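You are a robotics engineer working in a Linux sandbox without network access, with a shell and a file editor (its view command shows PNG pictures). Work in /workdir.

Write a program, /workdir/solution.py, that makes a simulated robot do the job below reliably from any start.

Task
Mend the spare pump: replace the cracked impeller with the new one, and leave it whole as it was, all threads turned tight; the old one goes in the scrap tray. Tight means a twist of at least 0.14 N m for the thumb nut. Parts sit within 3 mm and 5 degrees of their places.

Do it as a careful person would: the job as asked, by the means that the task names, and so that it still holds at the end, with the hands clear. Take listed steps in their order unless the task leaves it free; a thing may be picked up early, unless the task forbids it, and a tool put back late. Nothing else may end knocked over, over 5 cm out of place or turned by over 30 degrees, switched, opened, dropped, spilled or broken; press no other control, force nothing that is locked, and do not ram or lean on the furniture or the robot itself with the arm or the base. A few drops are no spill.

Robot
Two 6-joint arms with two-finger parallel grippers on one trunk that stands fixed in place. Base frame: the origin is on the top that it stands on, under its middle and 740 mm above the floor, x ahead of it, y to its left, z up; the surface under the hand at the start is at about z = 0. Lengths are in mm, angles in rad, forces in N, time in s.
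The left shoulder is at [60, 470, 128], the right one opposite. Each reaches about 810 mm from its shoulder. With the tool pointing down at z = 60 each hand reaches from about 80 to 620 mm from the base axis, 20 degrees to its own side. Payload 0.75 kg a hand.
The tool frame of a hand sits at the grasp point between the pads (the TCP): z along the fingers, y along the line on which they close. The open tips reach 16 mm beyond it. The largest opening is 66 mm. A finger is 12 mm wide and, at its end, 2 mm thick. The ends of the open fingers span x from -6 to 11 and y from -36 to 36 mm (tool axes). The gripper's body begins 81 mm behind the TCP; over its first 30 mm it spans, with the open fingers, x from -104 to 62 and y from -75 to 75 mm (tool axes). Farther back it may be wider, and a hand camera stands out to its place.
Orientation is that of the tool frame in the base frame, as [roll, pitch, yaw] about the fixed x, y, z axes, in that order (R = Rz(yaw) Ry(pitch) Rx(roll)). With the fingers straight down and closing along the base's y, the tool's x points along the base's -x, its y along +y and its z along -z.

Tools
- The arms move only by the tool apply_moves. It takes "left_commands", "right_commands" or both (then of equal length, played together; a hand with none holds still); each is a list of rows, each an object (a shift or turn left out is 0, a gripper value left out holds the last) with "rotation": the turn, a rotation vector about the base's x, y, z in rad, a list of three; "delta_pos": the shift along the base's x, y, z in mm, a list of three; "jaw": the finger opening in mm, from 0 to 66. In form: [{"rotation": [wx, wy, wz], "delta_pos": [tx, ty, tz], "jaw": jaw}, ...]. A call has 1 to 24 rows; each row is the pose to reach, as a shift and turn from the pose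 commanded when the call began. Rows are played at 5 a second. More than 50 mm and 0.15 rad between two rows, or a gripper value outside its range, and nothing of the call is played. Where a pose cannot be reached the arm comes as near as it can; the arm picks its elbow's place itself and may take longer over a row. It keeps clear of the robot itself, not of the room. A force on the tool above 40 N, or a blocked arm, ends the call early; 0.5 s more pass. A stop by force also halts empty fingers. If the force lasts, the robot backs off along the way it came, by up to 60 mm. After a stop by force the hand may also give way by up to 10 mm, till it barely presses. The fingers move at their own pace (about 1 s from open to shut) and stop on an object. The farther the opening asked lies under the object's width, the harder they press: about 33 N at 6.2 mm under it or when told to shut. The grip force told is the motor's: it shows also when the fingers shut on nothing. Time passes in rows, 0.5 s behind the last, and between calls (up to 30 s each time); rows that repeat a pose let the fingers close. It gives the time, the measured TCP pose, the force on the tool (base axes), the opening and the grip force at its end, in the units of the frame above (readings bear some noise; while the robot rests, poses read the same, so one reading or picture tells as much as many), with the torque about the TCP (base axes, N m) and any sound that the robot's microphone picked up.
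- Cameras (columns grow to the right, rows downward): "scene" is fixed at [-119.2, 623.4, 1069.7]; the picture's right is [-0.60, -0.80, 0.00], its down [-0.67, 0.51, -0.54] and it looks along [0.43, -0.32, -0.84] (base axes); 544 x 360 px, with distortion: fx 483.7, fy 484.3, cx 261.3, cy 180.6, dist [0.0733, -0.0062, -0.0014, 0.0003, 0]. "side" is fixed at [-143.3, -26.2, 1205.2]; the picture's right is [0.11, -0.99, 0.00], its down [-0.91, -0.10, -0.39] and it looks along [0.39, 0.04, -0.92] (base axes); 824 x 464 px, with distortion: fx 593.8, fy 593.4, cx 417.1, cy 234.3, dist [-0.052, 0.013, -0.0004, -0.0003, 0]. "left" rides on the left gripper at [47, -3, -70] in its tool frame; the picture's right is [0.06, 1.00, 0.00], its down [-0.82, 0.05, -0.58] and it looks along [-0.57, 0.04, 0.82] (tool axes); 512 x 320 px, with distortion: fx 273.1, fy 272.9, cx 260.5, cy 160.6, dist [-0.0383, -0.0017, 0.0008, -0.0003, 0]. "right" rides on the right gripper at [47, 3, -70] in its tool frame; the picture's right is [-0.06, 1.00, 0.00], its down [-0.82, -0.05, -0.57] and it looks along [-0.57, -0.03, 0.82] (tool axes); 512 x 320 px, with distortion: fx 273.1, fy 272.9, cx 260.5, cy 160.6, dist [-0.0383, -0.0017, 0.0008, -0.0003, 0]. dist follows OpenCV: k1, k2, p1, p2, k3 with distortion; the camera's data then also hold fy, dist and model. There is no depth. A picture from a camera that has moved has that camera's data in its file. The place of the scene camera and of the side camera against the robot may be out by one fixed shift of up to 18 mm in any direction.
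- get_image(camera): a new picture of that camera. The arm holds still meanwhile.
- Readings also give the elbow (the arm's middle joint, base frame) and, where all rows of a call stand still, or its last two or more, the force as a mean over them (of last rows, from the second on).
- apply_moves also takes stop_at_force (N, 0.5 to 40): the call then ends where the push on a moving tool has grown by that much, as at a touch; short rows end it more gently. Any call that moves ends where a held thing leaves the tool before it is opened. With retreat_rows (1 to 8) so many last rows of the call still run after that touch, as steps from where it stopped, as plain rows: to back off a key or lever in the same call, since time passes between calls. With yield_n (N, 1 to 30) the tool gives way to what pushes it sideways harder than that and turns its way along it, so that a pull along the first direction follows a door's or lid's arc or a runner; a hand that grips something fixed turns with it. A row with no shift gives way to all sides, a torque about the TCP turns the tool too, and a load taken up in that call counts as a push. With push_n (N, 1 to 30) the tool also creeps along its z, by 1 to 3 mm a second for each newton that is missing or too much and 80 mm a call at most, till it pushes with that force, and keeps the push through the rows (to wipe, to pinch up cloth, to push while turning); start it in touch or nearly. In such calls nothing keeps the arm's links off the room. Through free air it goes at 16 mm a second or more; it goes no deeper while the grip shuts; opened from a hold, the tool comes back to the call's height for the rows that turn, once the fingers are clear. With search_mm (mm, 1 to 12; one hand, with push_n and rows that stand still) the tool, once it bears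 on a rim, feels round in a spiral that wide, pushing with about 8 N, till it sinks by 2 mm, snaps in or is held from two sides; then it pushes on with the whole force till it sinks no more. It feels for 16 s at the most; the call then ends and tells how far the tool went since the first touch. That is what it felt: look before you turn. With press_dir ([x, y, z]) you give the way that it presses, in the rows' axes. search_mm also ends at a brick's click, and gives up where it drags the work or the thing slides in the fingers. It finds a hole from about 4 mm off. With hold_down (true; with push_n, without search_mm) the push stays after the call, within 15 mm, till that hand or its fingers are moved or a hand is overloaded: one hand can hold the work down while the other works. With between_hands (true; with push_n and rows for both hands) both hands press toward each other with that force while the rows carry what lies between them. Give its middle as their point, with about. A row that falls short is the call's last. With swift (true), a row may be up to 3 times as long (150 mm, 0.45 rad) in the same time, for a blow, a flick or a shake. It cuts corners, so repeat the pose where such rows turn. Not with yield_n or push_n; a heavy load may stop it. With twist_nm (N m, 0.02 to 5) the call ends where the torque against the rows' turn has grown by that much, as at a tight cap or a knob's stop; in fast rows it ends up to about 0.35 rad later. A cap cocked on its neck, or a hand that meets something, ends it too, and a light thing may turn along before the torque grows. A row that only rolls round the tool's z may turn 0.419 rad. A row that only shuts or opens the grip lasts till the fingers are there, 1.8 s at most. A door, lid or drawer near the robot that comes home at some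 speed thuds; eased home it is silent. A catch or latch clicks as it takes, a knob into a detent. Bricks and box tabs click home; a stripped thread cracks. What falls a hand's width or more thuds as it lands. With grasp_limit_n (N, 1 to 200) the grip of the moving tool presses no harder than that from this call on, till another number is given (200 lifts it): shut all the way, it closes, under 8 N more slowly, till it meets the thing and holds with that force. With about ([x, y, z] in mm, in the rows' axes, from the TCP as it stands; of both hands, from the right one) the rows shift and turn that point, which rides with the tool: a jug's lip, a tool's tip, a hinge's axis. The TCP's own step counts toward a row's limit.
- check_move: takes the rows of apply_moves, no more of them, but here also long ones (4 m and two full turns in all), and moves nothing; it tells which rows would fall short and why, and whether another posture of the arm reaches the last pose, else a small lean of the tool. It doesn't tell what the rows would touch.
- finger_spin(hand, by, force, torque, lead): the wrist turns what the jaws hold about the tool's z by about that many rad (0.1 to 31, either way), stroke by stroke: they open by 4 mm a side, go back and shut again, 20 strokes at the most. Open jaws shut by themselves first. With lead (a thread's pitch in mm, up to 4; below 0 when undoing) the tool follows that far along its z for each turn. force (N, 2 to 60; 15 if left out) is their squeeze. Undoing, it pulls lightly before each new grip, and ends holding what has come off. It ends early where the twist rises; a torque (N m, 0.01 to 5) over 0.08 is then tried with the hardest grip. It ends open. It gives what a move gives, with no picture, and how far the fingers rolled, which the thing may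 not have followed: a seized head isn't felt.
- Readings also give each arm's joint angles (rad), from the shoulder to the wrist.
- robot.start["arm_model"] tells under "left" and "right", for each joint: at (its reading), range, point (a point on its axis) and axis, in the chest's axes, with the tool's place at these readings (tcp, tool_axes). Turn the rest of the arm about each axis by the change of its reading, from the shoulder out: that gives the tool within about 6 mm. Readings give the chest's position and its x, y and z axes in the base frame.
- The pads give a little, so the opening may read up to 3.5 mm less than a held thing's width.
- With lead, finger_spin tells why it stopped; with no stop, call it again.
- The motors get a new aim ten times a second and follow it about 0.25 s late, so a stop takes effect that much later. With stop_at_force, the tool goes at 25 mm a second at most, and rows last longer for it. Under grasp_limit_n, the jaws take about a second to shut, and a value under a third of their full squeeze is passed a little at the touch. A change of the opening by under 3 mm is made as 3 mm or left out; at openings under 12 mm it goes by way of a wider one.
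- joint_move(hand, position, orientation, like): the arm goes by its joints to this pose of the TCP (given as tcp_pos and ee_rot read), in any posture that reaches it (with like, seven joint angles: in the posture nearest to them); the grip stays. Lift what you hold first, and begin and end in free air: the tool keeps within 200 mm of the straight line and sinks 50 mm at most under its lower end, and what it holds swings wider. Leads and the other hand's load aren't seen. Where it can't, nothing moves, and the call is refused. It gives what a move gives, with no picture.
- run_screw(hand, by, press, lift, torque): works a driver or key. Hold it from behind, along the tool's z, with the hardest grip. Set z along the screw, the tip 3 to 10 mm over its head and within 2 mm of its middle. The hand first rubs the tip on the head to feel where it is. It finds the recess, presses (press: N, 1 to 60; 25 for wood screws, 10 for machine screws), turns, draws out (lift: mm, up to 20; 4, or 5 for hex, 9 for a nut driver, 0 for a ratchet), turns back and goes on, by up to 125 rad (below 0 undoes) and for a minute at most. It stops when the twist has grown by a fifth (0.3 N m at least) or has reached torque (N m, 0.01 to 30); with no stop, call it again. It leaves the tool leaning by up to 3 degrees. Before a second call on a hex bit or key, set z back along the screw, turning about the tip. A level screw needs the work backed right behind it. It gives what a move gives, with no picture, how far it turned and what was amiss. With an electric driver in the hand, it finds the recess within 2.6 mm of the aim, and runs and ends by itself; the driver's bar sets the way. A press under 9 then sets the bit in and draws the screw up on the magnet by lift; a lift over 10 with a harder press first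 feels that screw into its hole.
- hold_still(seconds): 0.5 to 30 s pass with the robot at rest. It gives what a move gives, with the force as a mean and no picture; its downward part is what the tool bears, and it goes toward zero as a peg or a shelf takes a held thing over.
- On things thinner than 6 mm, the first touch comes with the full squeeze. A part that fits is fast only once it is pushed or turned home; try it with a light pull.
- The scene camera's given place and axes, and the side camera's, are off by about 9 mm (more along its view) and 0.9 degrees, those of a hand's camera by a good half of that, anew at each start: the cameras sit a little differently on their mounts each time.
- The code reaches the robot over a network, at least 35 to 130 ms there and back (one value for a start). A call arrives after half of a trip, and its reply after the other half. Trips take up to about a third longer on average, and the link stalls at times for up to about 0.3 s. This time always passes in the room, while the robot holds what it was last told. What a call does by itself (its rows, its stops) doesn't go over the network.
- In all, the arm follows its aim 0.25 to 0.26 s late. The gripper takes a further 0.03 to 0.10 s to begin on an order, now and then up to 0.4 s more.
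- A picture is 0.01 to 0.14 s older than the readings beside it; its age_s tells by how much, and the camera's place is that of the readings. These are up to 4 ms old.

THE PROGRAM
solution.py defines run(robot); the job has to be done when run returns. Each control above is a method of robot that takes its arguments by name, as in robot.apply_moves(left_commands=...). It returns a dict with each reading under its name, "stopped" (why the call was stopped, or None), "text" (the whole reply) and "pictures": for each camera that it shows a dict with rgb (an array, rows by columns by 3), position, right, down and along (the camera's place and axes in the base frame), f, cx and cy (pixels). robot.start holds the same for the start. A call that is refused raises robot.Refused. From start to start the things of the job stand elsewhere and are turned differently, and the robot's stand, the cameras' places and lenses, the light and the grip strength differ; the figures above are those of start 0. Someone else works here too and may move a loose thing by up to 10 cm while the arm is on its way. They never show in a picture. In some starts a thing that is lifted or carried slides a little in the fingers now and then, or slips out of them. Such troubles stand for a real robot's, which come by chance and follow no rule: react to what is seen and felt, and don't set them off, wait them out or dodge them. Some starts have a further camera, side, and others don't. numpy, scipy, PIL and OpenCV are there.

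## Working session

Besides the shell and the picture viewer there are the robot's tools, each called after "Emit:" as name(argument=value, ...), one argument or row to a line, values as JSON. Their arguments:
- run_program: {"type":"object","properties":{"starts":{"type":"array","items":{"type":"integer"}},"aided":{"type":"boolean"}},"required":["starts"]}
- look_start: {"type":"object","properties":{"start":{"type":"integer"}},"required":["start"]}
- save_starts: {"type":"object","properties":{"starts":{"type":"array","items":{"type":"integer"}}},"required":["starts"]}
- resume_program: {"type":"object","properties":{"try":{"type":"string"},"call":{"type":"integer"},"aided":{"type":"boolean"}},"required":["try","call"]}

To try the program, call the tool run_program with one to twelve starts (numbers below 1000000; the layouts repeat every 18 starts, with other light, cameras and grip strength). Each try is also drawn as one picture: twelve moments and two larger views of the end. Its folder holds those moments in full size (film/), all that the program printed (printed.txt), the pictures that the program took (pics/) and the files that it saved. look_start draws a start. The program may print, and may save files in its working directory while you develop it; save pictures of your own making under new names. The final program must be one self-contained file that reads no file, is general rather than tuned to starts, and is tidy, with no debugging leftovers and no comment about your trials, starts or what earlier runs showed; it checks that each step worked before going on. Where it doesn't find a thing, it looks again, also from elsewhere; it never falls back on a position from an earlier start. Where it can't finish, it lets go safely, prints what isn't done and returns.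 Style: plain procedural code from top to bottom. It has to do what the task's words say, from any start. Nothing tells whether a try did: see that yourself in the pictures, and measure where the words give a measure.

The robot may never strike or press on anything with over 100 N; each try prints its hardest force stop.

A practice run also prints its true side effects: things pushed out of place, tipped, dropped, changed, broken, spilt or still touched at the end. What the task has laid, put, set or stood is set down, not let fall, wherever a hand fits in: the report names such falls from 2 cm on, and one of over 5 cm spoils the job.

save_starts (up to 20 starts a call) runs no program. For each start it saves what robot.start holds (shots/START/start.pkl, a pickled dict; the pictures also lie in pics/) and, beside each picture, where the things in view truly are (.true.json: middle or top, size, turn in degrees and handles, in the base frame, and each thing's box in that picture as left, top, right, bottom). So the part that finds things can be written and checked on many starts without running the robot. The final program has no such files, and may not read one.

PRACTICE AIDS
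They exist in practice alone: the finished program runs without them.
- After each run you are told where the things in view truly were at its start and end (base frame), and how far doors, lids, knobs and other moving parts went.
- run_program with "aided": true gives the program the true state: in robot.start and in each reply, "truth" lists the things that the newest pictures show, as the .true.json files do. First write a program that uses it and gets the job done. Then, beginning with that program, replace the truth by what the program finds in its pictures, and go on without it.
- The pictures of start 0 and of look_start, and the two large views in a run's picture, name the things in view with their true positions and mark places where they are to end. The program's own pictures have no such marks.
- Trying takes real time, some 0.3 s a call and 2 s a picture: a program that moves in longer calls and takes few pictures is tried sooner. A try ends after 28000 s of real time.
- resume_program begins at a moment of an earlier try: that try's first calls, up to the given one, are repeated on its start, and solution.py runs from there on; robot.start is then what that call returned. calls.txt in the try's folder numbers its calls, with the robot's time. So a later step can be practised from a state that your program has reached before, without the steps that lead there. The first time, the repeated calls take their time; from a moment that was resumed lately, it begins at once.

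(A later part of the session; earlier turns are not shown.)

```bash
cd /workdir && cat src/50_calib.py src/60_table.py
```

```text
# ---------------------------------------------------------------- calibration

def calibrate_mount(views, stated):
    """Where the camera sits on the hand, from the outline of the fingers in its pictures."""
    def finger_edges(view, mount):
        points, normals = [], []
        for side in (-1, 1):
            corners = finger_corners(view.opening, side)
            for start, end, count in zip(corners, corners[1:], (24, 1, 8, 24)):
                points.append(start + (np.arange(count)[:, None] + 1) / (count + 1) * (end - start))
                way = np.diff(project(view, apply(inv(mount), [start, end])), axis=0)[0]
                normals.append(np.tile(side * np.array([-way[1], way[0]]) / norm(way), (count, 1)))
        return apply(inv(mount), np.vstack(points)), np.vstack(normals)

    across = np.arange(-12, 12.1, 1.0)
    moves = np.stack(np.meshgrid(across, across, 2 * across), -1).reshape(-1, 3)
    score = 0
    for view in views:
        points, normals = finger_edges(view, stated)
        uv = project(view, points - moves[:, None])
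        bright = cv2.GaussianBlur(view.colour[..., 0], (0, 0), 1.5)
        score = score + np.clip(sample(bright, uv + 2 * normals) - sample(bright, uv - 2 * normals), -0.5, 0.5).mean(1)
    six = np.r_[0, 0, 0, moves[score.argmax()]]
    for reach in (6, 3, 2):
        seen = []
        for view in views:
            points, normals = finger_edges(view, stated @ nudge(six))
            steps = np.arange(-reach - 1, reach + 1.01, 0.25)
            line = project(view, points)[:, None] + normals[:, None] * steps[:, None]
            profile = np.exp(sample(view.colour[..., 0], line))
            rise = profile[:, 8:] - profile[:, :-8]
            edge = line[np.arange(len(line)), rise.argmax(1) + 4]
            seen.append((view, edge, normals, (rise.max(1) > 15) & (sample(view.blind, edge, 1) < 0.1)))

        def gaps(six):
            mount = stated @ nudge(six)
            return np.concatenate([six[:3] / 0.01] + [
                ((project(view, finger_edges(view, mount)[0]) - edge) * normals).sum(1)[good]
                for view, edge, normals, good in seen])

        fit = least_squares(gaps, six, loss="cauchy", f_scale=reach / 4, x_scale=[0.01] * 3 + [1] * 3)
        six = fit.x
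    if np.mean(np.abs(fit.fun) < 1) < 0.7:
        raise Failed("the hand camera does not show the fingers clearly")
    return stated @ nudge(six)


def calibrate_arm():
    """Fit the joints' offsets and the pump's place to all sightings of the pump so far."""
    def gaps(values):
        pump = shift(*values[6:8]) @ spin(values[8])
        out = [values[:6] / [0.02, 0.02, 0.02, 0.06, 0.06, 0.06]]
        for joints, camera in S.sightings:
            error = difference(pump @ camera @ shift(z=100), arm(joints + values[:6])[0] @ S.mount @ shift(z=100))
            out.append(error / ([0.004] * 3 + [0.8] * 3))
        return np.concatenate(out)

    fit = least_squares(gaps, np.r_[S.offsets, S.pump[:2, 3], heading(S.pump)], loss="soft_l1",
                        x_scale=[0.01] * 6 + [1, 1, 0.01])
    S.offsets, S.pump, S.correction = fit.x[:6], shift(*fit.x[6:8]) @ spin(fit.x[8]), frame()
    return fit.fun[6:].reshape(-1, 6)


def fit_pump(view, pose, turn_slack, shift_slack, reach, others=()):
    """Fit the pump to a picture; the slacks are taken about a point at the housing's top."""
    pivot = shift(z=120)
    shape = placed(pump_shape(), inv(pivot))
    start = slide_onto_edges(view, shape, pose @ pivot, reach, others)
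    reaches = (10, 8, 6, 4, 3, 2) if reach > 15 else (5, 3, 2)
    found, share = fit_shape(view, shape, start, [turn_slack] * 3 + [shift_slack] * 3, others, reaches, pose @ pivot)
    return found @ inv(pivot), share


def rings(radii, heights, count=24):
    angle = np.arange(count) * 2 * np.pi / count
    return np.array([(r * np.cos(a), r * np.sin(a), z) for r in radii for z in heights for a in angle])


def pump_candidates(view):
    """Places where a picture has a white body on a dark disc amid wood, with scores, the best first."""
    bright, warm = view.colour[..., 0], view.colour[..., 1]
    wood_bright, wood_warm = np.median(view.colour[(warm > 0.45) & (warm < 1.0)], 0)[:2]
    plain = np.clip((wood_warm - warm - 0.05) / 0.25, 0, 1)
    light = np.clip((bright - wood_bright + 0.65) / 0.3, 0, 1)
    maps = [(plain * light).astype(np.float32), (plain * (1 - light)).astype(np.float32), (1 - plain).astype(np.float32)]
    surfaces = [np.vstack([rings((20, 30), (123,)), rings((36,), (95, 110))]),
                np.vstack([rings((44, 52), (84,)), rings((58,), (79,))]), rings((78, 95), (18,))]
    scored = []
    for x in np.arange(0, 600, 80.0):
        for y in np.arange(-400, 700, 80.0):
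            patch = np.stack(np.meshgrid(x + np.arange(0, 80, 4.0), y + np.arange(0, 80, 4.0), [0.0]), -1).reshape(-1, 3)
            score = 1
            for image, points in zip(maps, surfaces):
                points = points[~hidden(points, view.pose[:3, 3] - patch.mean(0), pump_shape())]
                uv = pixels(view, patch[:, None] + points)
                clear = 1 - sample(view.blind, uv, 1)
                score = score * (sample(image, uv) * clear).sum(1) / np.maximum(clear.sum(1), 0.7 * len(points) + 1)
            scored.append((score.max(), patch[score.argmax()]))
    best = []
    for score, place in sorted(scored, key=lambda entry: -entry[0]):
        if score > 0.2 and all(norm(place - other) > 60 for _, other in best):
            best.append((score, place))
    return best[:3]


def recognise_pump(view):
    """The pump's pose in a picture whose camera pose is known only roughly, or None."""
    best, best_share = None, 0.62
    for _, place in pump_candidates(view):
        sight = place + [0, 0, 110] - view.pose[:3, 3]
        trials = [shift(*(place + sight / norm(sight) * along)) @ spin(yaw)
                  for along in (0, -18, 18) for yaw in np.arange(0, 2 * np.pi, np.pi / 12)]
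        rough = [fit_shape(view, placed(pump_shape(), shift(z=-110)), pose @ shift(z=110), [0.1] * 3 + [20] * 3,
                           reaches=(10, 6, 3)) for pose in trials]
        for pose, _ in sorted(rough, key=lambda trial: -trial[1])[:4]:
            pose, share = fit_pump(view, pose @ shift(z=-110), 0.1, 20, 16)
            if share > best_share and pose[2, 2] > 0.97 and abs(apply(pose, [0, 0, 110])[2] - 110) < 45:
                best, best_share = pose, share
        if best is not None:
            break
    return best


def viewpoint(target, yaw, height):
    """A pose of the hand from which the target shows just ahead of the fingertips."""
    back = 0.36 * (height + 70 - target[2]) - 47
    return hand_down([target[0] - back * np.cos(yaw), target[1] - back * np.sin(yaw), height], yaw)


def find_pump(start):
    """Find the pump with the fixed cameras, then with the hand's, and calibrate on it."""
    stated = inv(hand()) @ make_view(start["pictures"]["left"]).pose
    fixed = [make_view(start["pictures"][name]) for name in ("side", "scene") if name in start["pictures"]]
    guesses = [guess for view in fixed for guess in pump_candidates(view)]
    places = [place for _, place in sorted(guesses, key=lambda guess: -guess[0])[:2]]
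    places += [np.array([x, y, 0.0]) for x in (200, 330) for y in (130, 280, -20)]
    high = max(hand()[2, 3], 310)
    for place in places:
        goal = viewpoint(place + [0, 0, 100], outward(place) + 0.6, high)
        if joints_for(goal) is None or norm(goal[:2, 3]) < 150:
            continue
        go(goal)
        if S.mount is None:
            set_jaw(30)
            narrow = look()
            set_jaw(66)
            S.mount = calibrate_mount([make_finger_view(start), narrow, look()], stated)
        view = look()
        pose = recognise_pump(view)
        if pose is not None:
            break
    else:
        raise Failed("the pump was not found")
    S.pump = shift(*apply(pose, [0, 0, 110])[:2]) @ spin(heading(pose))
    S.sightings = [(view.joints, inv(pose) @ view.pose)]
    calibrate_arm()
    views = [view]
    for turn_by, height in ((1.5, 290), (2.6, 240), (0.0, 210), (-1.2, 290), (-2.5, 240)):
        centre = apply(S.pump, [0, 0, 100])
        go(viewpoint(centre, outward(centre) + turn_by, height))
        views.append(look())
        pose, share = fit_pump(views[-1], S.pump, 0.03, 8, 24)
        if share > 0.62:
            S.sightings.append((S.joints, inv(pose) @ views[-1].pose))
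            calibrate_arm()
    if len(S.sightings) < 4:
        raise Failed("the pump does not show clearly enough to calibrate on")
    return [aim_view(view) for view in views]


def make_finger_view(start):
    view = make_view(start["pictures"]["left"])
    view.opening = start["left_opening"]
    return view


def sight_pump():
    """Look at the pump and correct the hand's pose by it. Returns the picture."""
    view = look()
    for reach in (6, 20):
        pose, share = fit_pump(view, S.pump, 0.004, 2.0, reach, held_shape())
        if share > 0.55:
            S.correction = S.at_pump = S.pump @ inv(pose) @ S.correction
            return aim_view(view)
    raise Failed("the pump does not show where it was")


def begin(robot):
    """Set up the state, and take the right hand out of the way."""
    start = robot.start
    S.robot, S.model, S.chest = robot, start["arm_model"]["left"], start["chest position"]
    S.shoulder = np.array(S.model["point"][0][:2])
    S.limits = np.array(S.model["range"])[JOINTS] + [0.1, -0.1]
    S.offsets, S.correction, S.at_pump, S.mount, S.held = np.zeros(6), frame(), frame(), None, None
    S.seats, S.places, S.idle = {name: item.seat for name, item in PARTS.items()}, {}, []
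    S.fitted = {name: seat for name, seat in S.seats.items() if name != "new impeller"}
    read(start)
    away = np.array([260, -470, 325]) - start["right_tcp_pos"]
    if away[1] < -50:
        read(robot.apply_moves(right_commands=[{"delta_pos": (away * k / 16).tolist()} for k in range(1, 17)]))



# ---------------------------------------------------------------- the table

CELL = 4.0
TABLE = np.stack(np.meshgrid(np.arange(-120, 640, CELL), np.arange(-400, 720, CELL), 0, indexing="ij"), -1)[:, :, 0]


def held_shape():
    return placed(PARTS[S.held].shape, hand() @ S.grip) if S.held else []


def from_above(views, height=0.0):
    """Brightness, warmth and green of a level plane, as the median of the views (nan: not seen)."""
    points = (TABLE + [0, 0, height]).reshape(-1, 3)
    layers = []
    for view in views:
        uv = pixels(view, points)
        unseen = sample(view.blind, uv, 1) > 0.1
        unseen[~unseen] = hidden(points[~unseen], view.pose[:3, 3], placed(pump_shape(), S.pump) + held_shape())
        layers.append(np.ma.array(sample(view.colour, uv), mask=np.tile(unseen[:, None], 3)))
    return np.ma.median(np.ma.stack(layers), 0).filled(np.nan).T.reshape((3,) + TABLE.shape[:2])


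def survey(views):
    """Map the bare wood, and the tall things as posts (x, y, radius, height)."""
    bright, warm, green = from_above(views)
    typical = (warm > 0.45) & (green > 0)
    light, warmer = bright > np.median(bright[typical]) - 0.55, warm - np.median(warm[typical])
    pale = light & (warmer < -0.32) & (TABLE[..., 0] > 150) & (norm(TABLE - S.pump[:3, 3], axis=2) > 85)
    blobs = ndimage.label(ndimage.binary_opening(pale, iterations=1))[0]
    pale = np.maximum.accumulate((blobs > 0) & (np.bincount(blobs.ravel())[blobs] > 300))
    wood = ndimage.median_filter(light & (warmer > -0.42) & (green > -0.05) & ~pale, 3)
    S.room = CELL * ndimage.distance_transform_edt(np.pad(wood, 1))[1:-1, 1:-1]
    # The leaflet stands on its front edge and leans back, away from the robot.
    foot = TABLE[pale & ~ndimage.binary_erosion(pale)][::2]
    S.posts = [(x + 0.5 * height - 20, y, 0, height) for x, y, _ in foot for height in (40, 110, 190, 270)]
    S.posts += [(0, 0, 46, 110), (0, 0, 18, 600), (*S.shoulder, 105, 40), (*S.shoulder, 65, 200)]


def posts(without=None):
    """Everything that stands on the table."""
    pump = [(0, 0, 58, DECK), (0, 0, 36, 152 if "housing" in S.fitted else 90)]
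    pump += [(x, y, 34, 18) for x in (-48, 0, 48) for y in (-48, 0, 48)]
    pump += [(*stud_pose(index)[:2, 3], 11 if "housing" in S.fitted else 3, 140) for index in range(3)]
    loose = [(*pose[:2, 3], PARTS[name].radius, PARTS[name].height) for name, pose in S.places.items() if name != without]
    tray = [(*apply(S.tray, [x, y, 0])[:2], 28, 28) for x in (-42, 0, 42) for y in (-27, 27)]
    return np.array(S.posts + [(*apply(S.pump, [x, y, 0])[:2], r, h) for x, y, r, h in pump] + loose + tray)


def clearance(position, twist, around):
    """How far the hand, pointing down, stays from the posts around it."""
    ahead, aside = ((around[:, :2] - position[:2]) @ turn([0, 0, outward(position) + twist])[:2, :2]).T
    least = 200.0
    for rise, back, front, half in HAND_BOXES:
        out = np.array([np.maximum(back - ahead, ahead - front), np.abs(aside) - half])
        gaps = norm(np.maximum(out, 0), axis=0) + np.minimum(out.max(0), 0) - around[:, 2]
        least = np.min(gaps[around[:, 3] > position[2] + rise - 4], initial=least)
    return least


def best_twist(position, twists, around):
    """The twist with the most room for the hand there and on the way from the pump, and that room."""
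    way = np.linspace([*position[:2], 185], [*S.pump[:2, 3], 185], 5)
    rooms = [min(25, *[clearance(point, twist, around) for point in (position, *way)]) for twist in twists]
    best = np.argmax(rooms - 1.5 * np.abs(np.array(twists) - twist_of(hand())))
    return twists[best], rooms[best]


def free_spot(name):
    """A pose of the hand for setting a part down on bare wood, near the pump and clear of everything."""
    item, around = PARTS[name], posts(name)
    spots = TABLE[::3, ::3][S.room[::3, ::3] > item.radius + 15]
    spots = spots[(np.abs(norm(spots[:, :2] - S.shoulder, axis=1) - 360) < 150) & (spots[:, 0] > 0) & (spots[:, 1] < 480)]
    gaps = (norm(spots[:, None, :2] - around[:, :2], axis=2) - around[:, 2]).min(1) - item.radius
    worth = np.minimum(gaps, 50 if name == "housing" else 42) - 0.2 * norm(spots - S.pump[:3, 3], axis=1)
    for index in np.argsort(-worth):
        position = spots[index] + [0, 0, item.grip]
        if gaps[index] > 15:
            twist, room = best_twist(position, np.linspace(-2.7, 2.7, 13), around)
            if room > 18:
                return hand_at(position, twist)
    raise Failed(f"there is no free place for the {name}")


def patches(colour, inside, least):
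    """Places where a colour (+1; other colours -1, not seen 0) fills an outline and ends there, the best first."""
    rim = ndimage.binary_dilation(inside, iterations=5) & ~ndimage.binary_dilation(inside, iterations=2)
    score = sum(sign * cv2.filter2D(colour.astype(np.float32), -1, mask / mask.sum(), borderType=cv2.BORDER_CONSTANT)
                for sign, mask in ((0.5, inside), (-0.5, rim)))
    peaks = (score == ndimage.maximum_filter(score, 9)) & (score > least)
    return sorted(zip(score[peaks], map(tuple, TABLE[peaks])), reverse=True)


def tray_in(views):
    """The pose of the red tray, or None."""
    green = from_above(views, 22)[2]
    red = np.nan_to_num(np.clip((-0.07 - green) / 0.05, -1, 1))
    x, y = np.mgrid[-26:27, -26:27] * CELL
    found = []
    for yaw in np.arange(0, np.pi, np.pi / 18):
        inside = (np.abs(x * np.cos(yaw) + y * np.sin(yaw)) < 65) & (np.abs(y * np.cos(yaw) - x * np.sin(yaw)) < 50)
        found += [(score, place, yaw) for score, place in patches(red, inside, 0.65)]
    if not found:
        return None
    _, place, yaw = max(found)
    return shift(*place) @ spin(yaw)


def blue_patches(views):
    warm = from_above(views, 8)[1]
    disc = np.hypot(*np.mgrid[-12:13, -12:13] * CELL) < 24
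    return [place for _, place in patches(np.nan_to_num(np.clip((-0.05 - warm) / 0.1, -1, 1)), disc, 0.55)]
```

```bash
cd /workdir && cat -n src/70_steps.py
```

```text
     1	
     2	
     3	# ---------------------------------------------------------------- handling a part
     4	
     5	def leaned(goal):
     6	    """The pose with the fingers leaning outward by as little as brings it well into reach."""
     7	    out = outward(goal[:3, 3])
     8	    for angle in np.arange(0, 0.85, 0.04):
     9	        pose = frame(turn([angle * np.sin(out), -angle * np.cos(out), 0]) @ goal[:3, :3], goal[:3, 3])
    10	        joints = joints_for(pose)
    11	        if joints is not None and joints[2] > 0.5:
    12	            return pose
    13	    raise Failed("a pose is out of the arm's reach")
    14	
    15	
    16	def travel(goal, jaw=None):
    17	    """Go up over everything, across and down to a pose. The wrist turns only where it has room."""
    18	    height = OVER_ALL + (PARTS[S.held].grip if S.held else TIP)
    19	    start, now, twist = hand()[:3, 3], twist_of(hand()), twist_of(goal)
    20	
    21	    def go_above(place, twist):
    22	        go(leaned(hand_at([*place[:2], max(height, place[2])], twist)))
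    23	
    24	    if norm(goal[:2, 3] - start[:2]) > 15 or abs(twist - now) > 0.4:
    25	        if start[2] < height - 8:
    26	            go_above(start, now)
    27	        if abs(twist - now) > 0.4:
    28	            if min(clearance(hand()[:3, 3], between, np.array(S.posts)) for between in np.linspace(now, twist, 30)) < 15:
    29	                go_above(S.pump[:3, 3], now)
    30	            if roll(now - twist):
    31	                raise Failed("the hand met something as it turned")
    32	        if goal[2, 3] < height - 8:
    33	            go_above(goal[:3, 3], twist)
    34	    go(goal, jaw=jaw)
    35	
    36	
    37	def over(name, pose, twist, gap=6.0):
    38	    """The hand over a standing part, with a gap between the part's top and the fingertips."""
    39	    return hand_at(pose[:3, 3] + [0, 0, PARTS[name].height + gap + TIP], twist)
    40	
    41	
    42	def grasp(name):
    43	    """Shut the fingers. Returns whether they hold something as wide as the part."""
    44	    S.width = set_jaw(0)
    45	    return abs(S.width - PARTS[name].width) < 2.5
    46	
    47	
    48	def release(name):
    49	    S.held = None
    50	    set_jaw(PARTS[name].jaw)
    51	
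    52	
    53	def back_off(name):
    54	    """Open the fingers and draw them up off a part."""
    55	    release(name)
    56	    climb(PARTS[name].height - PARTS[name].grip + TIP + 16)
    57	
    58	
    59	def close_on(name, pose, twist):
    60	    """Come down round a standing part and grip it. Returns whether that worked."""
    61	    line_up(over(name, pose, twist))
    62	    if lower_to(pose[2, 3] + PARTS[name].grip) and grasp(name):
    63	        S.held, S.grip = name, inv(hand()) @ pose
    64	        S.grip[1, 3] = 0
    65	        return True
    66	    back_off(name)
    67	    return False
    68	
    69	
    70	def fit_grip(view):
    71	    """Measure how the held part sits between the pads."""
    72	    pads = shift(z=10)
    73	    shape = placed(PARTS[S.held].shape, inv(pads) @ S.grip)
    74	    pose, share = fit_shape(view, shape, hand() @ pads, [0.01, 0.04, 0.08, 2.0, 0.4, 1.0], reaches=(10, 6, 4, 3, 2))
    75	    if share > 0.5:
    76	        S.grip = inv(hand()) @ pose @ inv(pads) @ S.grip
    77	
    78	
    79	def height_over(level):
    80	    """How far the held part's underside is above a level."""
    81	    return (hand() @ S.grip)[2, 3] - level
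    82	
    83	
    84	def feel_down(level, force=8):
    85	    """Lower the held part till it bears on something. Returns how far above the level it then is."""
    86	    for _ in range(12):
    87	        before = height_over(level)
    88	        stopped = climb(-np.clip(before + 10, 5, 19), 1.0, stop_at_force=force)
    89	        if before - height_over(level) < 1.0 or (stopped and height_over(level) < 2.5):
    90	            break
    91	    return height_over(level)
    92	
    93	
    94	# ---------------------------------------------------------------- parts on the table
    95	
    96	def slide_on_table(view, shape, pose, reach, others):
    97	    """The pose moved over the table to where the shape's outline meets the most contrast."""
    98	    moved, eye = slide_onto_edges(view, shape, pose, reach, others), view.pose[:3, 3]
    99	    moved[:3, 3] = eye + (moved[:3, 3] - eye) * (pose[2, 3] - eye[2]) / (moved[2, 3] - eye[2])
   100	    return moved
   101	
   102	
   103	def fit_standing(view, name, pose, reach, turns=1):
   104	    """Fit a part that stands near a pose, trying it in so many turns. Returns its pose and how well it shows."""
   105	    item, others = PARTS[name], placed(pump_shape(), S.pump)
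   106	    starts = [pose @ spin(2 * np.pi / item.symmetry * k / turns) for k in range(turns)]
   107	    pose, share = max((fit_shape(view, item.shape, slide_on_table(view, item.shape, start, reach, others),
   108	                                 [0.005, 0.005, 0.3, 5, 5, 0.2], others) for start in starts), key=lambda trial: trial[1])
   109	    warm = np.median(sample(view.colour[..., 1], pixels(view, apply(pose, rings([0.7 * item.radius], [3])))))
   110	    return pose, share if (warm < -0.05) == (name == "new impeller") or name == "housing" else 0.0
   111	
   112	
   113	def likely_places(view, name, near):
   114	    """Places round a point where a picture shows the outline of a standing part, the best first."""
   115	    known = [pose[:2, 3] for other, pose in S.places.items() if other != name and other not in S.fitted]
   116	    spots = TABLE[::9, ::9][norm(TABLE[::9, ::9, :2] - near[:2], axis=2) < 150]
   117	    spots = spots[sample(view.blind, pixels(view, spots), 1) < 0.1]
   118	    found = []
   119	    for spot in spots:
   120	        reach = 24 * view.focal[0] / norm(spot - view.pose[:3, 3])
   121	        pose, share = fit_standing(view, name, shift(*spot), reach, 6 if name == "housing" else 1)
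   122	        if share > 0.45 and all(norm(pose[:2, 3] - place) > 12 for place in known):
   123	            found.append((share, pose))
   124	    return [pose for _, pose in sorted(found, key=lambda entry: -entry[0])]
   125	
   126	
   127	def look_over(name, pose):
   128	    """Look at a place from close above. Returns whether the part stands there, and notes its pose."""
   129	    twist, room = best_twist(apply(pose, [0, 0, PARTS[name].grip]), twists_for(name, pose), posts(name))
   130	    if room < -12:
   131	        return False
   132	    travel(leaned(over(name, pose, twist, 70)), PARTS[name].jaw)
   133	    pose, share = fit_standing(look(), name, pose, 20, {1: 24, 4: 6}.get(PARTS[name].symmetry, 1))
   134	    if share > 0.6:
   135	        S.places[name] = pose
   136	    return share > 0.6
   137	
   138	
   139	def locate(name):
   140	    """Find a part on the table: where it was last, or else from higher up and from several sides."""
   141	    S.correction, last = frame(), S.places[name]
   142	    if look_over(name, last):
   143	        return
   144	    for twist in (0.0, 2.1, -2.1):
   145	        travel(leaned(viewpoint(last[:3, 3], outward(last[:3, 3]) + twist, 215)), 66)
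   146	        for pose in likely_places(look(), name, last[:3, 3])[:1]:
   147	            if look_over(name, pose):
   148	                return
   149	    raise Failed(f"the {name} was not found")
   150	
   151	
   152	def twists_for(name, pose):
   153	    """The twists of the wrist with which a standing part may be gripped."""
   154	    if PARTS[name].symmetry > 4:
   155	        return list(np.linspace(-2.7, 2.7, 13))
   156	    if name == "housing":
   157	        twists = wrap(heading(pose) - heading(S.pump) + outward(S.pump[:3, 3]) + 0.9 - outward(pose[:3, 3]) + np.linspace(-1.2, 1.2, 7))
   158	    else:
   159	        twists = wrap(heading(pose) - outward(pose[:3, 3]) + np.arange(4) * np.pi / 2)
   160	    return [twist for twist in twists if abs(twist) < 2.75]
   161	
   162	
   163	def fetch(name):
   164	    """Pick a part up from the table."""
   165	    for _ in range(5):
   166	        locate(name)
   167	        pose = S.places[name]
   168	        twist, _ = best_twist(apply(pose, [0, 0, PARTS[name].grip]), twists_for(name, pose), posts(name))
   169	        travel(over(name, pose, twist, 12))
   170	        pose, share = fit_standing(look(), name, pose, 10)
   171	        if share > 0.55 and close_on(name, pose, twist):
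   172	            del S.places[name]
   173	            climb(25)
   174	            return
   175	    raise Failed(f"the {name} could not be picked up")
   176	
   177	
   178	def park():
   179	    """Set the held part down on a free place."""
   180	    name = S.held
   181	    S.correction = frame()
   182	    for _ in range(4):
   183	        spot = free_spot(name)
   184	        upright = spot @ S.grip
   185	        goal = shift(*spot[:2, 3], 9) @ spin(heading(upright)) @ inv(S.grip)
   186	        travel(shift(z=25) @ goal)
   187	        go(goal, 10)
   188	        if feel_down(0) < 5:
   189	            break
   190	        S.posts.append((*spot[:2, 3], 20, 20))
   191	    else:
   192	        raise Failed(f"the {name} could not be set down")
   193	    pose = hand() @ S.grip
   194	    S.places[name] = shift(*pose[:3, 3]) @ spin(heading(pose))
   195	    back_off(name)
   196	    pose, share = fit_standing(look(), name, S.places[name], 12)
   197	    if share > 0.55:
   198	        S.places[name] = pose
   199	
   200	
   201	def scrap():
   202	    """Set the held impeller down in the tray."""
   203	    S.correction = frame()
   204	    toward = apply(inv(S.tray), [*S.shoulder, 0])
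   205	    place = apply(S.tray, [*np.clip(toward[:2] / 20, [-22, -8], [22, 8]), 4 + PARTS["old impeller"].grip])
   206	    twist, _ = best_twist(place, np.linspace(-2.7, 2.7, 13), posts())
   207	    goal = leaned(hand_at(place, twist))
   208	    travel(leaned(shift(z=45) @ goal))
   209	    go(leaned(shift(z=18) @ goal), 10)
   210	    if feel_down(4) > 14:
   211	        raise Failed("the old impeller could not be set down in the tray")
   212	    pose = hand() @ S.grip
   213	    S.places["old impeller"] = shift(*pose[:2, 3], 4) @ spin(heading(pose))
   214	    release("old impeller")
   215	    go(leaned(shift(z=60) @ goal), 10)
   216	    fit_standing(look(), "old impeller", S.places["old impeller"], 15, 6)
   217	
   218	
   219	# ---------------------------------------------------------------- parts on the pump
   220	
   221	def seat_of(name):
   222	    return S.pump @ S.seats[name]
   223	
   224	
   225	def sweep(name):
   226	    """The widest range of twists through which the hand can turn a nut."""
   227	    twists = np.linspace(-2.8, 2.8, 57)
   228	    position = apply(seat_of(name), [0, 0, PARTS[name].grip])
   229	    runs = ndimage.label([clearance(position, twist, np.array(S.posts)) > 12 for twist in twists])[0]
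   230	    if not runs.any():
   231	        raise Failed(f"there is no room to turn the {name}")
   232	    free = twists[runs == 1 + np.bincount(runs)[1:].argmax()]
   233	    return free[0], free[-1]
   234	
   235	
   236	def on_seat(name):
   237	    """Look at a part's place on the pump. Returns how far over its seat it sits, or None if it is not there."""
   238	    item, view, others = PARTS[name], sight_pump(), placed(pump_shape(name), S.pump)
   239	    pose, share = max((fit_shape(view, item.shape, seat_of(name) @ shift(z=rise), [0.005, 0.005, 0.1, 0.2, 0.2, 4], others)
   240	                       for rise in np.arange(0, item.rest + 5, 3)), key=lambda trial: trial[1])
   241	    if share < 0.55:
   242	        S.fitted.pop(name, None)
   243	        return None
   244	    rise = pose[2, 3] - seat_of(name)[2, 3]
   245	    S.fitted[name] = shift(z=rise) @ S.seats[name]
   246	    return rise
   247	
   248	
   249	def grip_on_pump(name, twist):
   250	    """Grip a part that sits on the pump."""
   251	    S.correction, pose = S.at_pump, S.pump @ S.fitted[name]
   252	    for _ in range(3):
   253	        travel(over(name, pose, twist, 10), PARTS[name].jaw)
   254	        sight_pump()
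   255	        if close_on(name, pose, twist):
   256	            return
   257	    raise Failed(f"the {name} could not be gripped")
   258	
   259	
   260	def comes_off(rise, force):
   261	    """Pull the held part straight up. Returns whether it followed; if not, the pull is taken off again."""
   262	    start = hand()[2, 3]
   263	    stopped = climb(rise, 1.5, stop_at_force=force)
   264	    if hand()[2, 3] - start > 0.35 * rise:
   265	        return True
   266	    if not stopped:
   267	        climb(-rise)
   268	    return False
   269	
   270	
   271	def stroke(name, twist, **options):
   272	    """Turn a gripped nut along its thread to this twist of the wrist. Returns why it was stopped, or None."""
   273	    before, S.held = twist_of(hand()), None
   274	    stopped = roll(before - twist, PITCH * (twist - before) / (2 * np.pi), **options)
   275	    rise = S.fitted[name][2, 3] - NUT_SEAT + PITCH * (twist_of(hand()) - before) / (2 * np.pi)
   276	    S.fitted[name] = shift(z=np.clip(rise, 0, THREAD)) @ S.seats[name]
   277	    return stopped
   278	
   279	
   280	def regrip(name, twist):
   281	    """Let go of a nut, turn the wrist back and grip it anew."""
   282	    release(name)
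   283	    goal = apply(S.pump @ S.fitted[name], [0, 0, PARTS[name].grip])
   284	    roll(twist_of(hand()) - twist, np.clip(0.6 * (goal[2] - hand()[2, 3]), -2, 2))
   285	    if not grasp(name) or norm(hand()[:2, 3] - goal[:2]) > 3.5:
   286	        back_off(name)
   287	        grip_on_pump(name, twist)
   288	
   289	
   290	def unscrew(name):
   291	    """Turn a nut off its stud."""
   292	    low, high = sweep(name)
   293	    grip_on_pump(name, low)
   294	    for _ in range(int(14 * 2 * np.pi / (high - low))):
   295	        stroke(name, high)
   296	        if S.fitted[name][2, 3] > NUT_SEAT + THREAD - 0.3:
   297	            S.held, S.grip = name, inv(hand_down([0, 0, PARTS[name].grip], 0))
   298	            if comes_off(16, 15):
   299	                del S.fitted[name]
   300	                climb(25)
   301	                return fit_grip(look())
   302	        regrip(name, low)
   303	    raise Failed(f"the {name} does not come off")
   304	
   305	
   306	def note_shaft():
   307	    """Take the turn of the square shaft from the vanes of the old impeller."""
   308	    name, S.correction = "old impeller", S.at_pump
   309	    travel(over(name, seat_of(name), twist_of(hand()), 20))
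   310	    view = sight_pump()
   311	    pose, share = max((fit_shape(view, PARTS[name].shape, seat_of(name) @ spin(yaw), [0.005, 0.005, 0.3, 0.5, 0.5, 0.5])
   312	                       for yaw in np.arange(6) * np.pi / 12), key=lambda trial: trial[1])
   313	    if share < 0.5:
   314	        raise Failed("the old impeller does not show on the shaft")
   315	    S.seats[name] = S.seats["new impeller"] = S.fitted[name] = S.seats[name] @ spin(heading(inv(seat_of(name)) @ pose))
   316	
   317	
   318	def shaft_twist(name):
   319	    """The twist with which to work on the pump's axis; on an impeller the fingers come down over two vanes."""
   320	    twists = twists_for(name, seat_of(name)) if "impeller" in name else [0.9]
   321	    return min(twists, key=lambda twist: abs(twist - 0.9))
   322	
   323	
   324	def pull_off(name):
   325	    """Lift the housing off its studs, or pull the cap or the impeller off the shaft."""
   326	    item = PARTS[name]
   327	    grip_on_pump(name, shaft_twist(name))
   328	    for _ in range(8):
   329	        rise = height_over(seat_of(name)[2, 3])
   330	        if rise > item.entry + 6:
   331	            del S.fitted[name]
   332	            return fit_grip(look())
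   333	        climb(max(item.entry + 12 - rise, 15), 3, stop_at_force=38 if item.push else 20)
   334	    raise Failed(f"the {name} does not come off")
   335	
   336	
   337	def insert(name, twist):
   338	    """Bring the held part onto its stud or shaft, as far as a light push takes it."""
   339	    item, level = PARTS[name], seat_of(name)[2, 3]
   340	    S.correction = S.at_pump
   341	    target = min((seat_of(name) @ spin(2 * np.pi * k / item.symmetry) for k in range(item.symmetry)),
   342	                 key=lambda pose: abs(twist_of(pose @ inv(S.grip)) - twist))
   343	    for _ in range(4):
   344	        travel(shift(z=item.entry + 14) @ target @ inv(S.grip))
   345	        for _ in range(2):
   346	            fit_grip(look() if name == "housing" else sight_pump())
   347	            line_up(shift(z=item.entry + 7) @ target @ inv(S.grip), item.grip, 0.4)
   348	        gap = feel_down(level, 6)
   349	        if gap > item.rest + 1.8:
   350	            command([{}] * 4, push_n=min(max(item.push, 10), 15), search_mm=4)
   351	            gap = feel_down(level, 10)
   352	        if gap < item.rest + 1.8:
   353	            S.fitted[name] = shift(z=max(gap, 0)) @ S.seats[name]
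   354	            return
   355	    raise Failed(f"the {name} does not go on")
   356	
   357	
   358	def push_on(name):
   359	    """Put the impeller, the cap or the housing on the pump. Returns whether it shows to be home."""
   360	    item = PARTS[name]
   361	    if name in S.fitted:
   362	        grip_on_pump(name, shaft_twist(name))
   363	        push = 30 if item.push else 12
   364	    else:
   365	        fetch(name)
   366	        insert(name, shaft_twist(name))
   367	        push = item.push
   368	    if push:
   369	        command([{}] * 15, push_n=push)
   370	        command([{}] * 4, push_n=2)
   371	    S.fitted[name] = S.seats[name]
   372	    back_off(name)
   373	    rise = on_seat(name)
   374	    if rise is None:
   375	        find_again(name)
   376	    return rise is not None and rise < 1.5
   377	
   378	
   379	def start_thread(name):
   380	    """Put a nut on its stud and turn it till it no longer lifts off."""
   381	    low, high = sweep(name)
   382	    if name in S.fitted:
   383	        grip_on_pump(name, high)
   384	    else:
   385	        fetch(name)
   386	        insert(name, high - 0.06)
   387	    for _ in range(4):
   388	        roll(twist_of(hand()) - low, -2.0, twist_nm=0.15)
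   389	        if not comes_off(12, 10):
   390	            S.fitted[name] = shift(z=THREAD - PITCH * (high - low) / (2 * np.pi)) @ S.seats[name]
   391	            return back_off(name)
   392	        del S.fitted[name]
   393	        insert(name, high - 0.06)
   394	    raise Failed(f"the {name} does not take the thread")
   395	
   396	
   397	def twist_felt():
   398	    return S.reply["left_ft_torque"][2]
   399	
   400	
   401	def run_down(name):
   402	    """Spin a nut down to less than a turn over its seat."""
   403	    low, high = sweep(name)
   404	    grip_on_pump(name, high)
   405	    while True:
   406	        left = (S.fitted[name][2, 3] - NUT_SEAT - 0.6) * 2 * np.pi / PITCH
   407	        if stroke(name, max(low, high - left), twist_nm=0.15):
   408	            break
   409	        S.idle.append(twist_felt())
   410	        if left < high - low + 0.5:
   411	            break
   412	        regrip(name, high)
   413	    back_off(name)
   414	
   415	
   416	def tighten(name):
   417	    """Turn a nut in short steps. Returns whether the twist, less the wrist's own friction, came well over the mark."""
   418	    low, high = sweep(name)
   419	    grip_on_pump(name, high)
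   420	    idle, felt, strained = max(np.median(S.idle or [0]), 0), [0, 0, 0], 0
   421	    while twist_of(hand()) > low + 0.25 and np.mean(felt[-3:]) < TIGHT and strained < 16 and S.opening > S.width - 1.2:
   422	        stroke(name, twist_of(hand()) - (0.2 if felt[-1] < 0.06 else 0.06 if felt[-1] < 0.16 else 0.02))
   423	        felt.append(twist_felt() - idle)
   424	        strained += felt[-1] > 0.12
   425	    back_off(name)
   426	    return np.mean(felt[-3:]) >= TIGHT or (strained == 16 and np.mean(felt[-8:]) > 0.165)
   427	
   428	
   429	def screw_on(name):
   430	    """Put a nut on its stud, run it down and turn it tight. Returns whether it shows to be home."""
   431	    start_thread(name)
   432	    run_down(name)
   433	    if not any(tighten(name) for _ in range(8)):
   434	        raise Failed(f"the {name} does not turn tight")
   435	    rise = on_seat(name)
   436	    if rise is None or rise > 2:
   437	        raise Failed(f"the {name} is tight but not down on the housing")
   438	    return True
   439	
   440	
   441	# ---------------------------------------------------------------- the job
   442	
   443	def find_again(name):
   444	    """See where a part that has left the fingers came to rest: on its seat or on the table."""
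   445	    lost = hand() @ S.grip
   446	    print("SLIP", name, "at", lost[:3, 3], "from pump", norm(lost[:2, 3] - S.pump[:2, 3]))
   447	    S.fitted.pop(name, None)
   448	    back_off(name)
   449	    if norm(lost[:2, 3] - seat_of(name)[:2, 3]) > 15 or on_seat(name) is None:
   450	        S.places[name] = shift(*lost[:2, 3]) @ spin(heading(lost))
   451	        locate(name)
   452	
   453	
   454	def in_tray(name):
   455	    return name in S.places and np.all(np.abs((inv(S.tray) @ S.places[name])[:2, 3]) < [42, 27])
   456	
   457	
   458	def take_off(name):
   459	    """Take a part off the pump and set it down. Returns whether it is where it belongs."""
   460	    if name in S.fitted:
   461	        unscrew(name) if name in NUTS else pull_off(name)
   462	        scrap() if name == "old impeller" else park()
   463	    elif name == "old impeller" and not in_tray(name):
   464	        fetch(name)
   465	        scrap()
   466	    return name != "old impeller" or in_tray(name)
   467	
   468	
   469	def see_through(step, name):
   470	    """Do a step till it has worked, finding the part again whenever it slips out of the fingers."""
   471	    for _ in range(6):
   472	        try:
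   473	            if step(name):
   474	                return
   475	        except Slipped:
   476	            find_again(name)
   477	    raise Failed(f"the {name} does not end up where it belongs")
   478	
   479	
   480	def mend():
   481	    views = find_pump(S.robot.start)
   482	    survey(views)
   483	    S.tray = tray_in(views)
   484	    S.places["new impeller"] = shift(*blue_patches(views)[0])
   485	    S.places["housing"] = shift(*free_spot("housing")[:2, 3])
   486	    for name in NUTS + ["housing", "cap"]:
   487	        see_through(take_off, name)
   488	    note_shaft()
   489	    see_through(take_off, "old impeller")
   490	    for name in ("new impeller", "cap", "housing"):
   491	        see_through(push_on, name)
   492	    for name in NUTS:
   493	        see_through(screw_on, name)
   494	    travel(leaned(hand_at(S.pump[:3, 3] + [0, 0, 250], 0)))
```

```bash
cd /workdir && cat src/dev.py src/x0.py src/x1.py; cat tools/tr.sh tools/sum.py tools/show.py; ls runs | tail -30; python3 tools/sum.py 031
```

```text
# ================================================================ DEV
import pickle, time as _time, os, traceback
np.set_printoptions(precision=2, suppress=True, linewidth=200)
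DEV=SimpleNamespace(n=0,calls=0,log=[],truth={},verbose=True)
_say=print
def print(*a,**k):
    with open('trace.txt','a') as f: _say(*a,**k,file=f)
class Spy:
    def __init__(s,robot): s._r=robot; s.start=robot.start; s.Refused=robot.Refused
    def __getattr__(s,name):
        f=getattr(s._r,name)
        def g(**kw):
            r=f(**kw); DEV.calls+=1
            if name=='get_image': DEV.pic=r['pictures'][kw['camera']]
            if r.get('truth') is not None: DEV.truth=r['truth']
            extra=[l for l in r['text'].split('\n') if not l.startswith(('time:','left_','right_','chest','taken','left joints allow'))]
            extra=[l for l in extra if 'changed by as much as was asked' not in l and not l.startswith('stops so far')]
            if extra: print('   #%d'%DEV.calls,name,'|',' / '.join(extra))
            return r
        return g
def truth(*names):
    for t in DEV.truth:
        if any(n in t['name'] for n in names): print('   TRUE',t['name'],t.get('centre'),'yaw',t['yaw'],'tilt',t.get('tilt'),t.get('foot_top_z'))
def status(tag=''):
    h=hand(); r=S.reply
    print('   #%d t%.0f'%(DEV.calls,r['time']),tag,'hand',apply(inv(S.pump),h[:3,3]),'lean',np.degrees(h[:2,2]),'yaw%.1f'%np.degrees(hand_yaw(h)),'F',r['left_force'],'Tz',r['left_ft_torque'][2],'jaw',r['left_opening'],r['left_grip_force'])
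def state(): return {k:v for k,v in vars(S).items() if k not in('robot',)}
def checkpoint(name):
    pickle.dump((state(),DEV.calls),open('ck_%s.pkl'%name,'wb')); print('CK',name,end=' ')
def restore(robot,path):
    st,DEV.calls=pickle.load(open(path,'rb')); vars(S).update(st); S.robot=Spy(robot)
    if 'left_opening' in robot.start: read(robot.start)
_look=look
def look():
    v=_look(); v.rgb=DEV.pic['rgb']; v.call=DEV.calls
    DEV.log.append(dict(call=DEV.calls,pic=DEV.pic,state=pickle.loads(pickle.dumps({k:x for k,x in state().items() if k not in('reply','sightings','model','room','views','posts')})),fits=[],truth=DEV.truth))
    return v
_fit_shape=fit_shape
def fit_shape(view,shape,pose,slack,others=(),reaches=(6,4,3,2),prior=None):
    p,q=_fit_shape(view,shape,pose,slack,others,reaches,prior)
    if DEV.log and getattr(view,'call',None)==DEV.log[-1]['call'] and reaches[-1]<=2:
        DEV.log[-1]['fits'].append((q,edges_in_view(view,shape,p,others)[1].astype(np.float32),inv(view.pose)@p))
    return p,q
_fit_pump=fit_pump
def fit_pump(view,pose,*a,**k):
    p,q=_fit_pump(view,pose,*a,**k); d=difference(p@shift(z=120),pose@shift(z=120))
    if DEV.verbose: print('   #%d pump fit %.2f'%(DEV.calls,q),np.degrees(d[:3]),d[3:])
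    return p,q
def finish():
    pickle.dump(DEV.log,open('log.pkl','wb'))
def guarded(f):
    def run(robot):
        DEV.log=[]; DEV.calls=0
        try: f(robot)
        except Exception as e: print(traceback.format_exc()); _say('EXC at',DEV.calls,repr(e))
        finish()
    return run
def _trace(name,show=lambda r:'',ck=False):
    f=globals()[name]
    def g(*a,**k):
        if ck:
            checkpoint('%d'%DEV.calls); print('==',name,*[x for x in a if isinstance(x,str)],S.held or '')
        r=f(*a,**k)
        if not ck: status('%s%s %s'%(name,tuple(np.round(x,2).item() for x in a if isinstance(x,(int,float))),show(r)))
        return r
    globals()[name]=g
for _n in ('unscrew','park','pull_off','scrap','push_on','screw_on','tighten','find_again'): _trace(_n,ck=True)
for _n in ('line_up','roll'): _trace(_n,lambda r:r or '')
for _n in ('lower_to','grasp','feel_down','comes_off'): _trace(_n,lambda r:np.round(float(r),1))
def _quiet(name,show):
    f=globals()[name]
    def g(*a,**k):
        r=f(*a,**k)
        if not DEV.mute: print('   #%d'%DEV.calls,name,*show(r,*a))
        return r
    globals()[name]=g
_quiet('fit_grip',lambda r,v:('share %.2f'%DEV.log[-1]['fits'][-1][0] if DEV.log[-1]['fits'] else 'none',S.grip[:3,3],'tilt',np.degrees(S.grip[:2,2]),'yaw %.1f'%np.degrees(heading(inv(S.grip)))))
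_quiet('fit_standing',lambda r,v,n,p,*a:(n,'share %.2f'%r[1],r[0][:3,3],'moved',r[0][:3,3]-p[:3,3],'yaw %.1f'%np.degrees(heading(r[0]))))
_quiet('on_seat',lambda r,n:(n,'rise',r,'shares',np.array([f[0] for f in DEV.log[-1]['fits']])))

DEV.mute=False
_lp=likely_places
def likely_places(*a):
    DEV.mute=True; r=_lp(*a); DEV.mute=False; print('   likely',a[1],[p[:2,3] for p in r[:4]]); return r
@guarded
def run(robot):
    begin(Spy(robot))
    mend()
#!/bin/bash
# tr.sh RUN from to
awk -v a=$2 -v b=$3 '{ if (match($0,/(#|CK )[0-9]+/)) { s=substr($0,RSTART,RLENGTH); gsub(/[^0-9]/,"",s); n=s+0 } if (n>=a && n<=b) print }' /workdir/runs/$1/trace.txt | grep -v "| stops so far: [0-9]*, the hardest at [0-9]* N$" | sed 's/  */ /g' | cut -c1-${4:-190}
import sys,re,glob
for d in sorted(sum([glob.glob(f'/workdir/runs/{a}*') for a in sys.argv[1:]],[]),key=lambda d:(d.split('/')[-1][:3],int(d.split('start')[-1]))):
    L=open(d+'/trace.txt').read().split('\n'); out=[]; tz=None; cur=''
    for l in L:
        m=re.match(r'CK (\d+) == (\w+) ?(.*)',l)
        if m:
            cur=m.group(2)
            if cur=='tighten': tz=[]; out.append(tz)
            else: tz=None
        elif 'roll(' in l and tz is not None and 'jaw 1' in l or (tz is not None and 'roll(' in l and 'jaw 20' in l): tz.append(int(round(100*float(re.search(r'Tz (\S+)',l).group(1)))))
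        elif l.startswith('SLIP'): out.append(re.sub(r'\s+',' ',l)[:70]+' after '+prev)
        elif 'passed its limit' in l: out.append('FORCE '+l.split()[0]+' '+cur+' '+re.search(r'at \d+ N',l).group(0))
        elif 'went since' in l: out.append('search'+l.split()[0]+re.search(r'\[.*?\]',l).group(0).replace(' ',''))
        elif 'heard' in l and not re.search('heard: (pop|snap)',l): out.append(l.strip()[:60])
        elif 'on_seat' in l:
            r=l.split('rise ')[1].split()[0]; out.append('r%.1f'%float(r) if r!='None' else 'rNONE'+l.split()[0])
        elif 'likely' in l: out.append('WIDE')
        elif re.search(r'(grasp\(\)|lower_to\(.*?\)) 0.0',l): out.append('MISS'+l.split()[0])
        elif 'Failed:' in l or 'Error' in l: out.append(l)
        if m and cur!='find_again': prev=cur+m.group(1)
    print(d.split('/')[-1],' '.join(('T%d'%len(o)+str(o[-7:]).replace(' ','')) if isinstance(o,list) else o for o in out))
"""show.py RUN out cols zoom crop(x0,y0,x1,y1|-) calls... : pictures with fit overlays"""
import sys,pickle; sys.path.insert(0,'/workdir/tools')
from sheet import *
run,out,cols,z,crop=sys.argv[1:6]; z=float(z)
L=pickle.load(open(f'/workdir/runs/{run}/log.pkl','rb')); ims=[]
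for c in sys.argv[6:]:
    raw=c.endswith('r'); c=int(c.rstrip('r'))
    l=min(L,key=lambda l:abs(l['call']-c))
    im=cv2.resize(l['pic']['rgb'][:,:,::-1],None,fx=z,fy=z,interpolation=cv2.INTER_CUBIC)
    if not raw:
      for (q,uv,_),col in zip(l['fits'][::-1][:3],[(0,255,0),(255,0,255),(255,255,0)]):
        for u in uv: cv2.circle(im,tuple(int(v) for v in np.round(((u+0.5)*z-0.5)*16)),14,col,-1,cv2.LINE_AA,4)
    if crop!='-':
        x0,y0,x1,y1=[int(int(v)*z) for v in crop.split(',')]; im=im[y0:y1,x0:x1].copy()
    cv2.putText(im,'#%d '%l['call']+' '.join('%.2f'%f[0] for f in l['fits'][-4:]),(5,im.shape[0]-8),0,0.6,(0,255,255),2); ims.append(im)
cv2.imwrite(f'/workdir/view/{out}.png',sheet(ims,int(cols),ims[0].shape[1]))
022_start6
022_start7
022_start8
023_start10
023_start11
023_start12
023_start13
023_start14
023_start15
023_start16
023_start17
023_start9
024_start0
025_start0
026_start0
027_start0
028_start0
029_start0
030_start0
030_start1
030_start2
030_start3
031_start13
031_start14
031_start16
031_start17
031_start4
031_start5
031_start8
031_start9
031_start4 MISS#78 FORCE #80 unscrew at 58 N FORCE #81 unscrew at 60 N <run_path>.Failed: the arm met something on its way
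031_start5 search#263[0.0,-0.3,-17.2] r1.5 search#297[0.0,0.2,0.0] r-0.2 r0.3 WIDE <run_path>.Failed: a pose is out of the arm's reach
031_start8 search#271[-0.2,0.2,-10.7] r1.3 r0.2 r0.2 T27[13,11,15,19,25,23,28] r0.1 search#472[9.3,9.0,-3.5] #478 apply_moves | heard: thud, thud MISS#488 MISS#498 MISS#509 <run_path>.Failed: the second nut could not be gripped
031_start9 SLIP first nut at [325.41 117.16 44.73] from pump 153.49473115335968 after park60 WIDE WIDE WIDE <run_path>.Failed: the first nut was not found
031_start13 search#282[0.1,-0.2,-3.6] r13.1 FORCE #299 push_on at 43 N r0.9 r0.3 r0.3 search#409[-2.0,0.8,-4.6] T25[5,9,16,18,25,27,27] r0.3 T29[12,14,18,22,23,25,28] r0.3 <run_path>.Failed: the third nut does not take the thread
031_start14 <run_path>.Failed: the old impeller could not be set down in the tray
031_start16 r1.2 r-0.1 WIDE search#430[0.2,-0.2,-1.8] r0.1 T28[3,9,17,22,22,24,24] r0.2 T19[-2,2,-3,4,4,4,0] T5[15,14,17,25,29] r-0.4 T31[18,19,18,21,20,24,27] r0.2
031_start17 <run_path>.Failed: there is no free place for the cap
```

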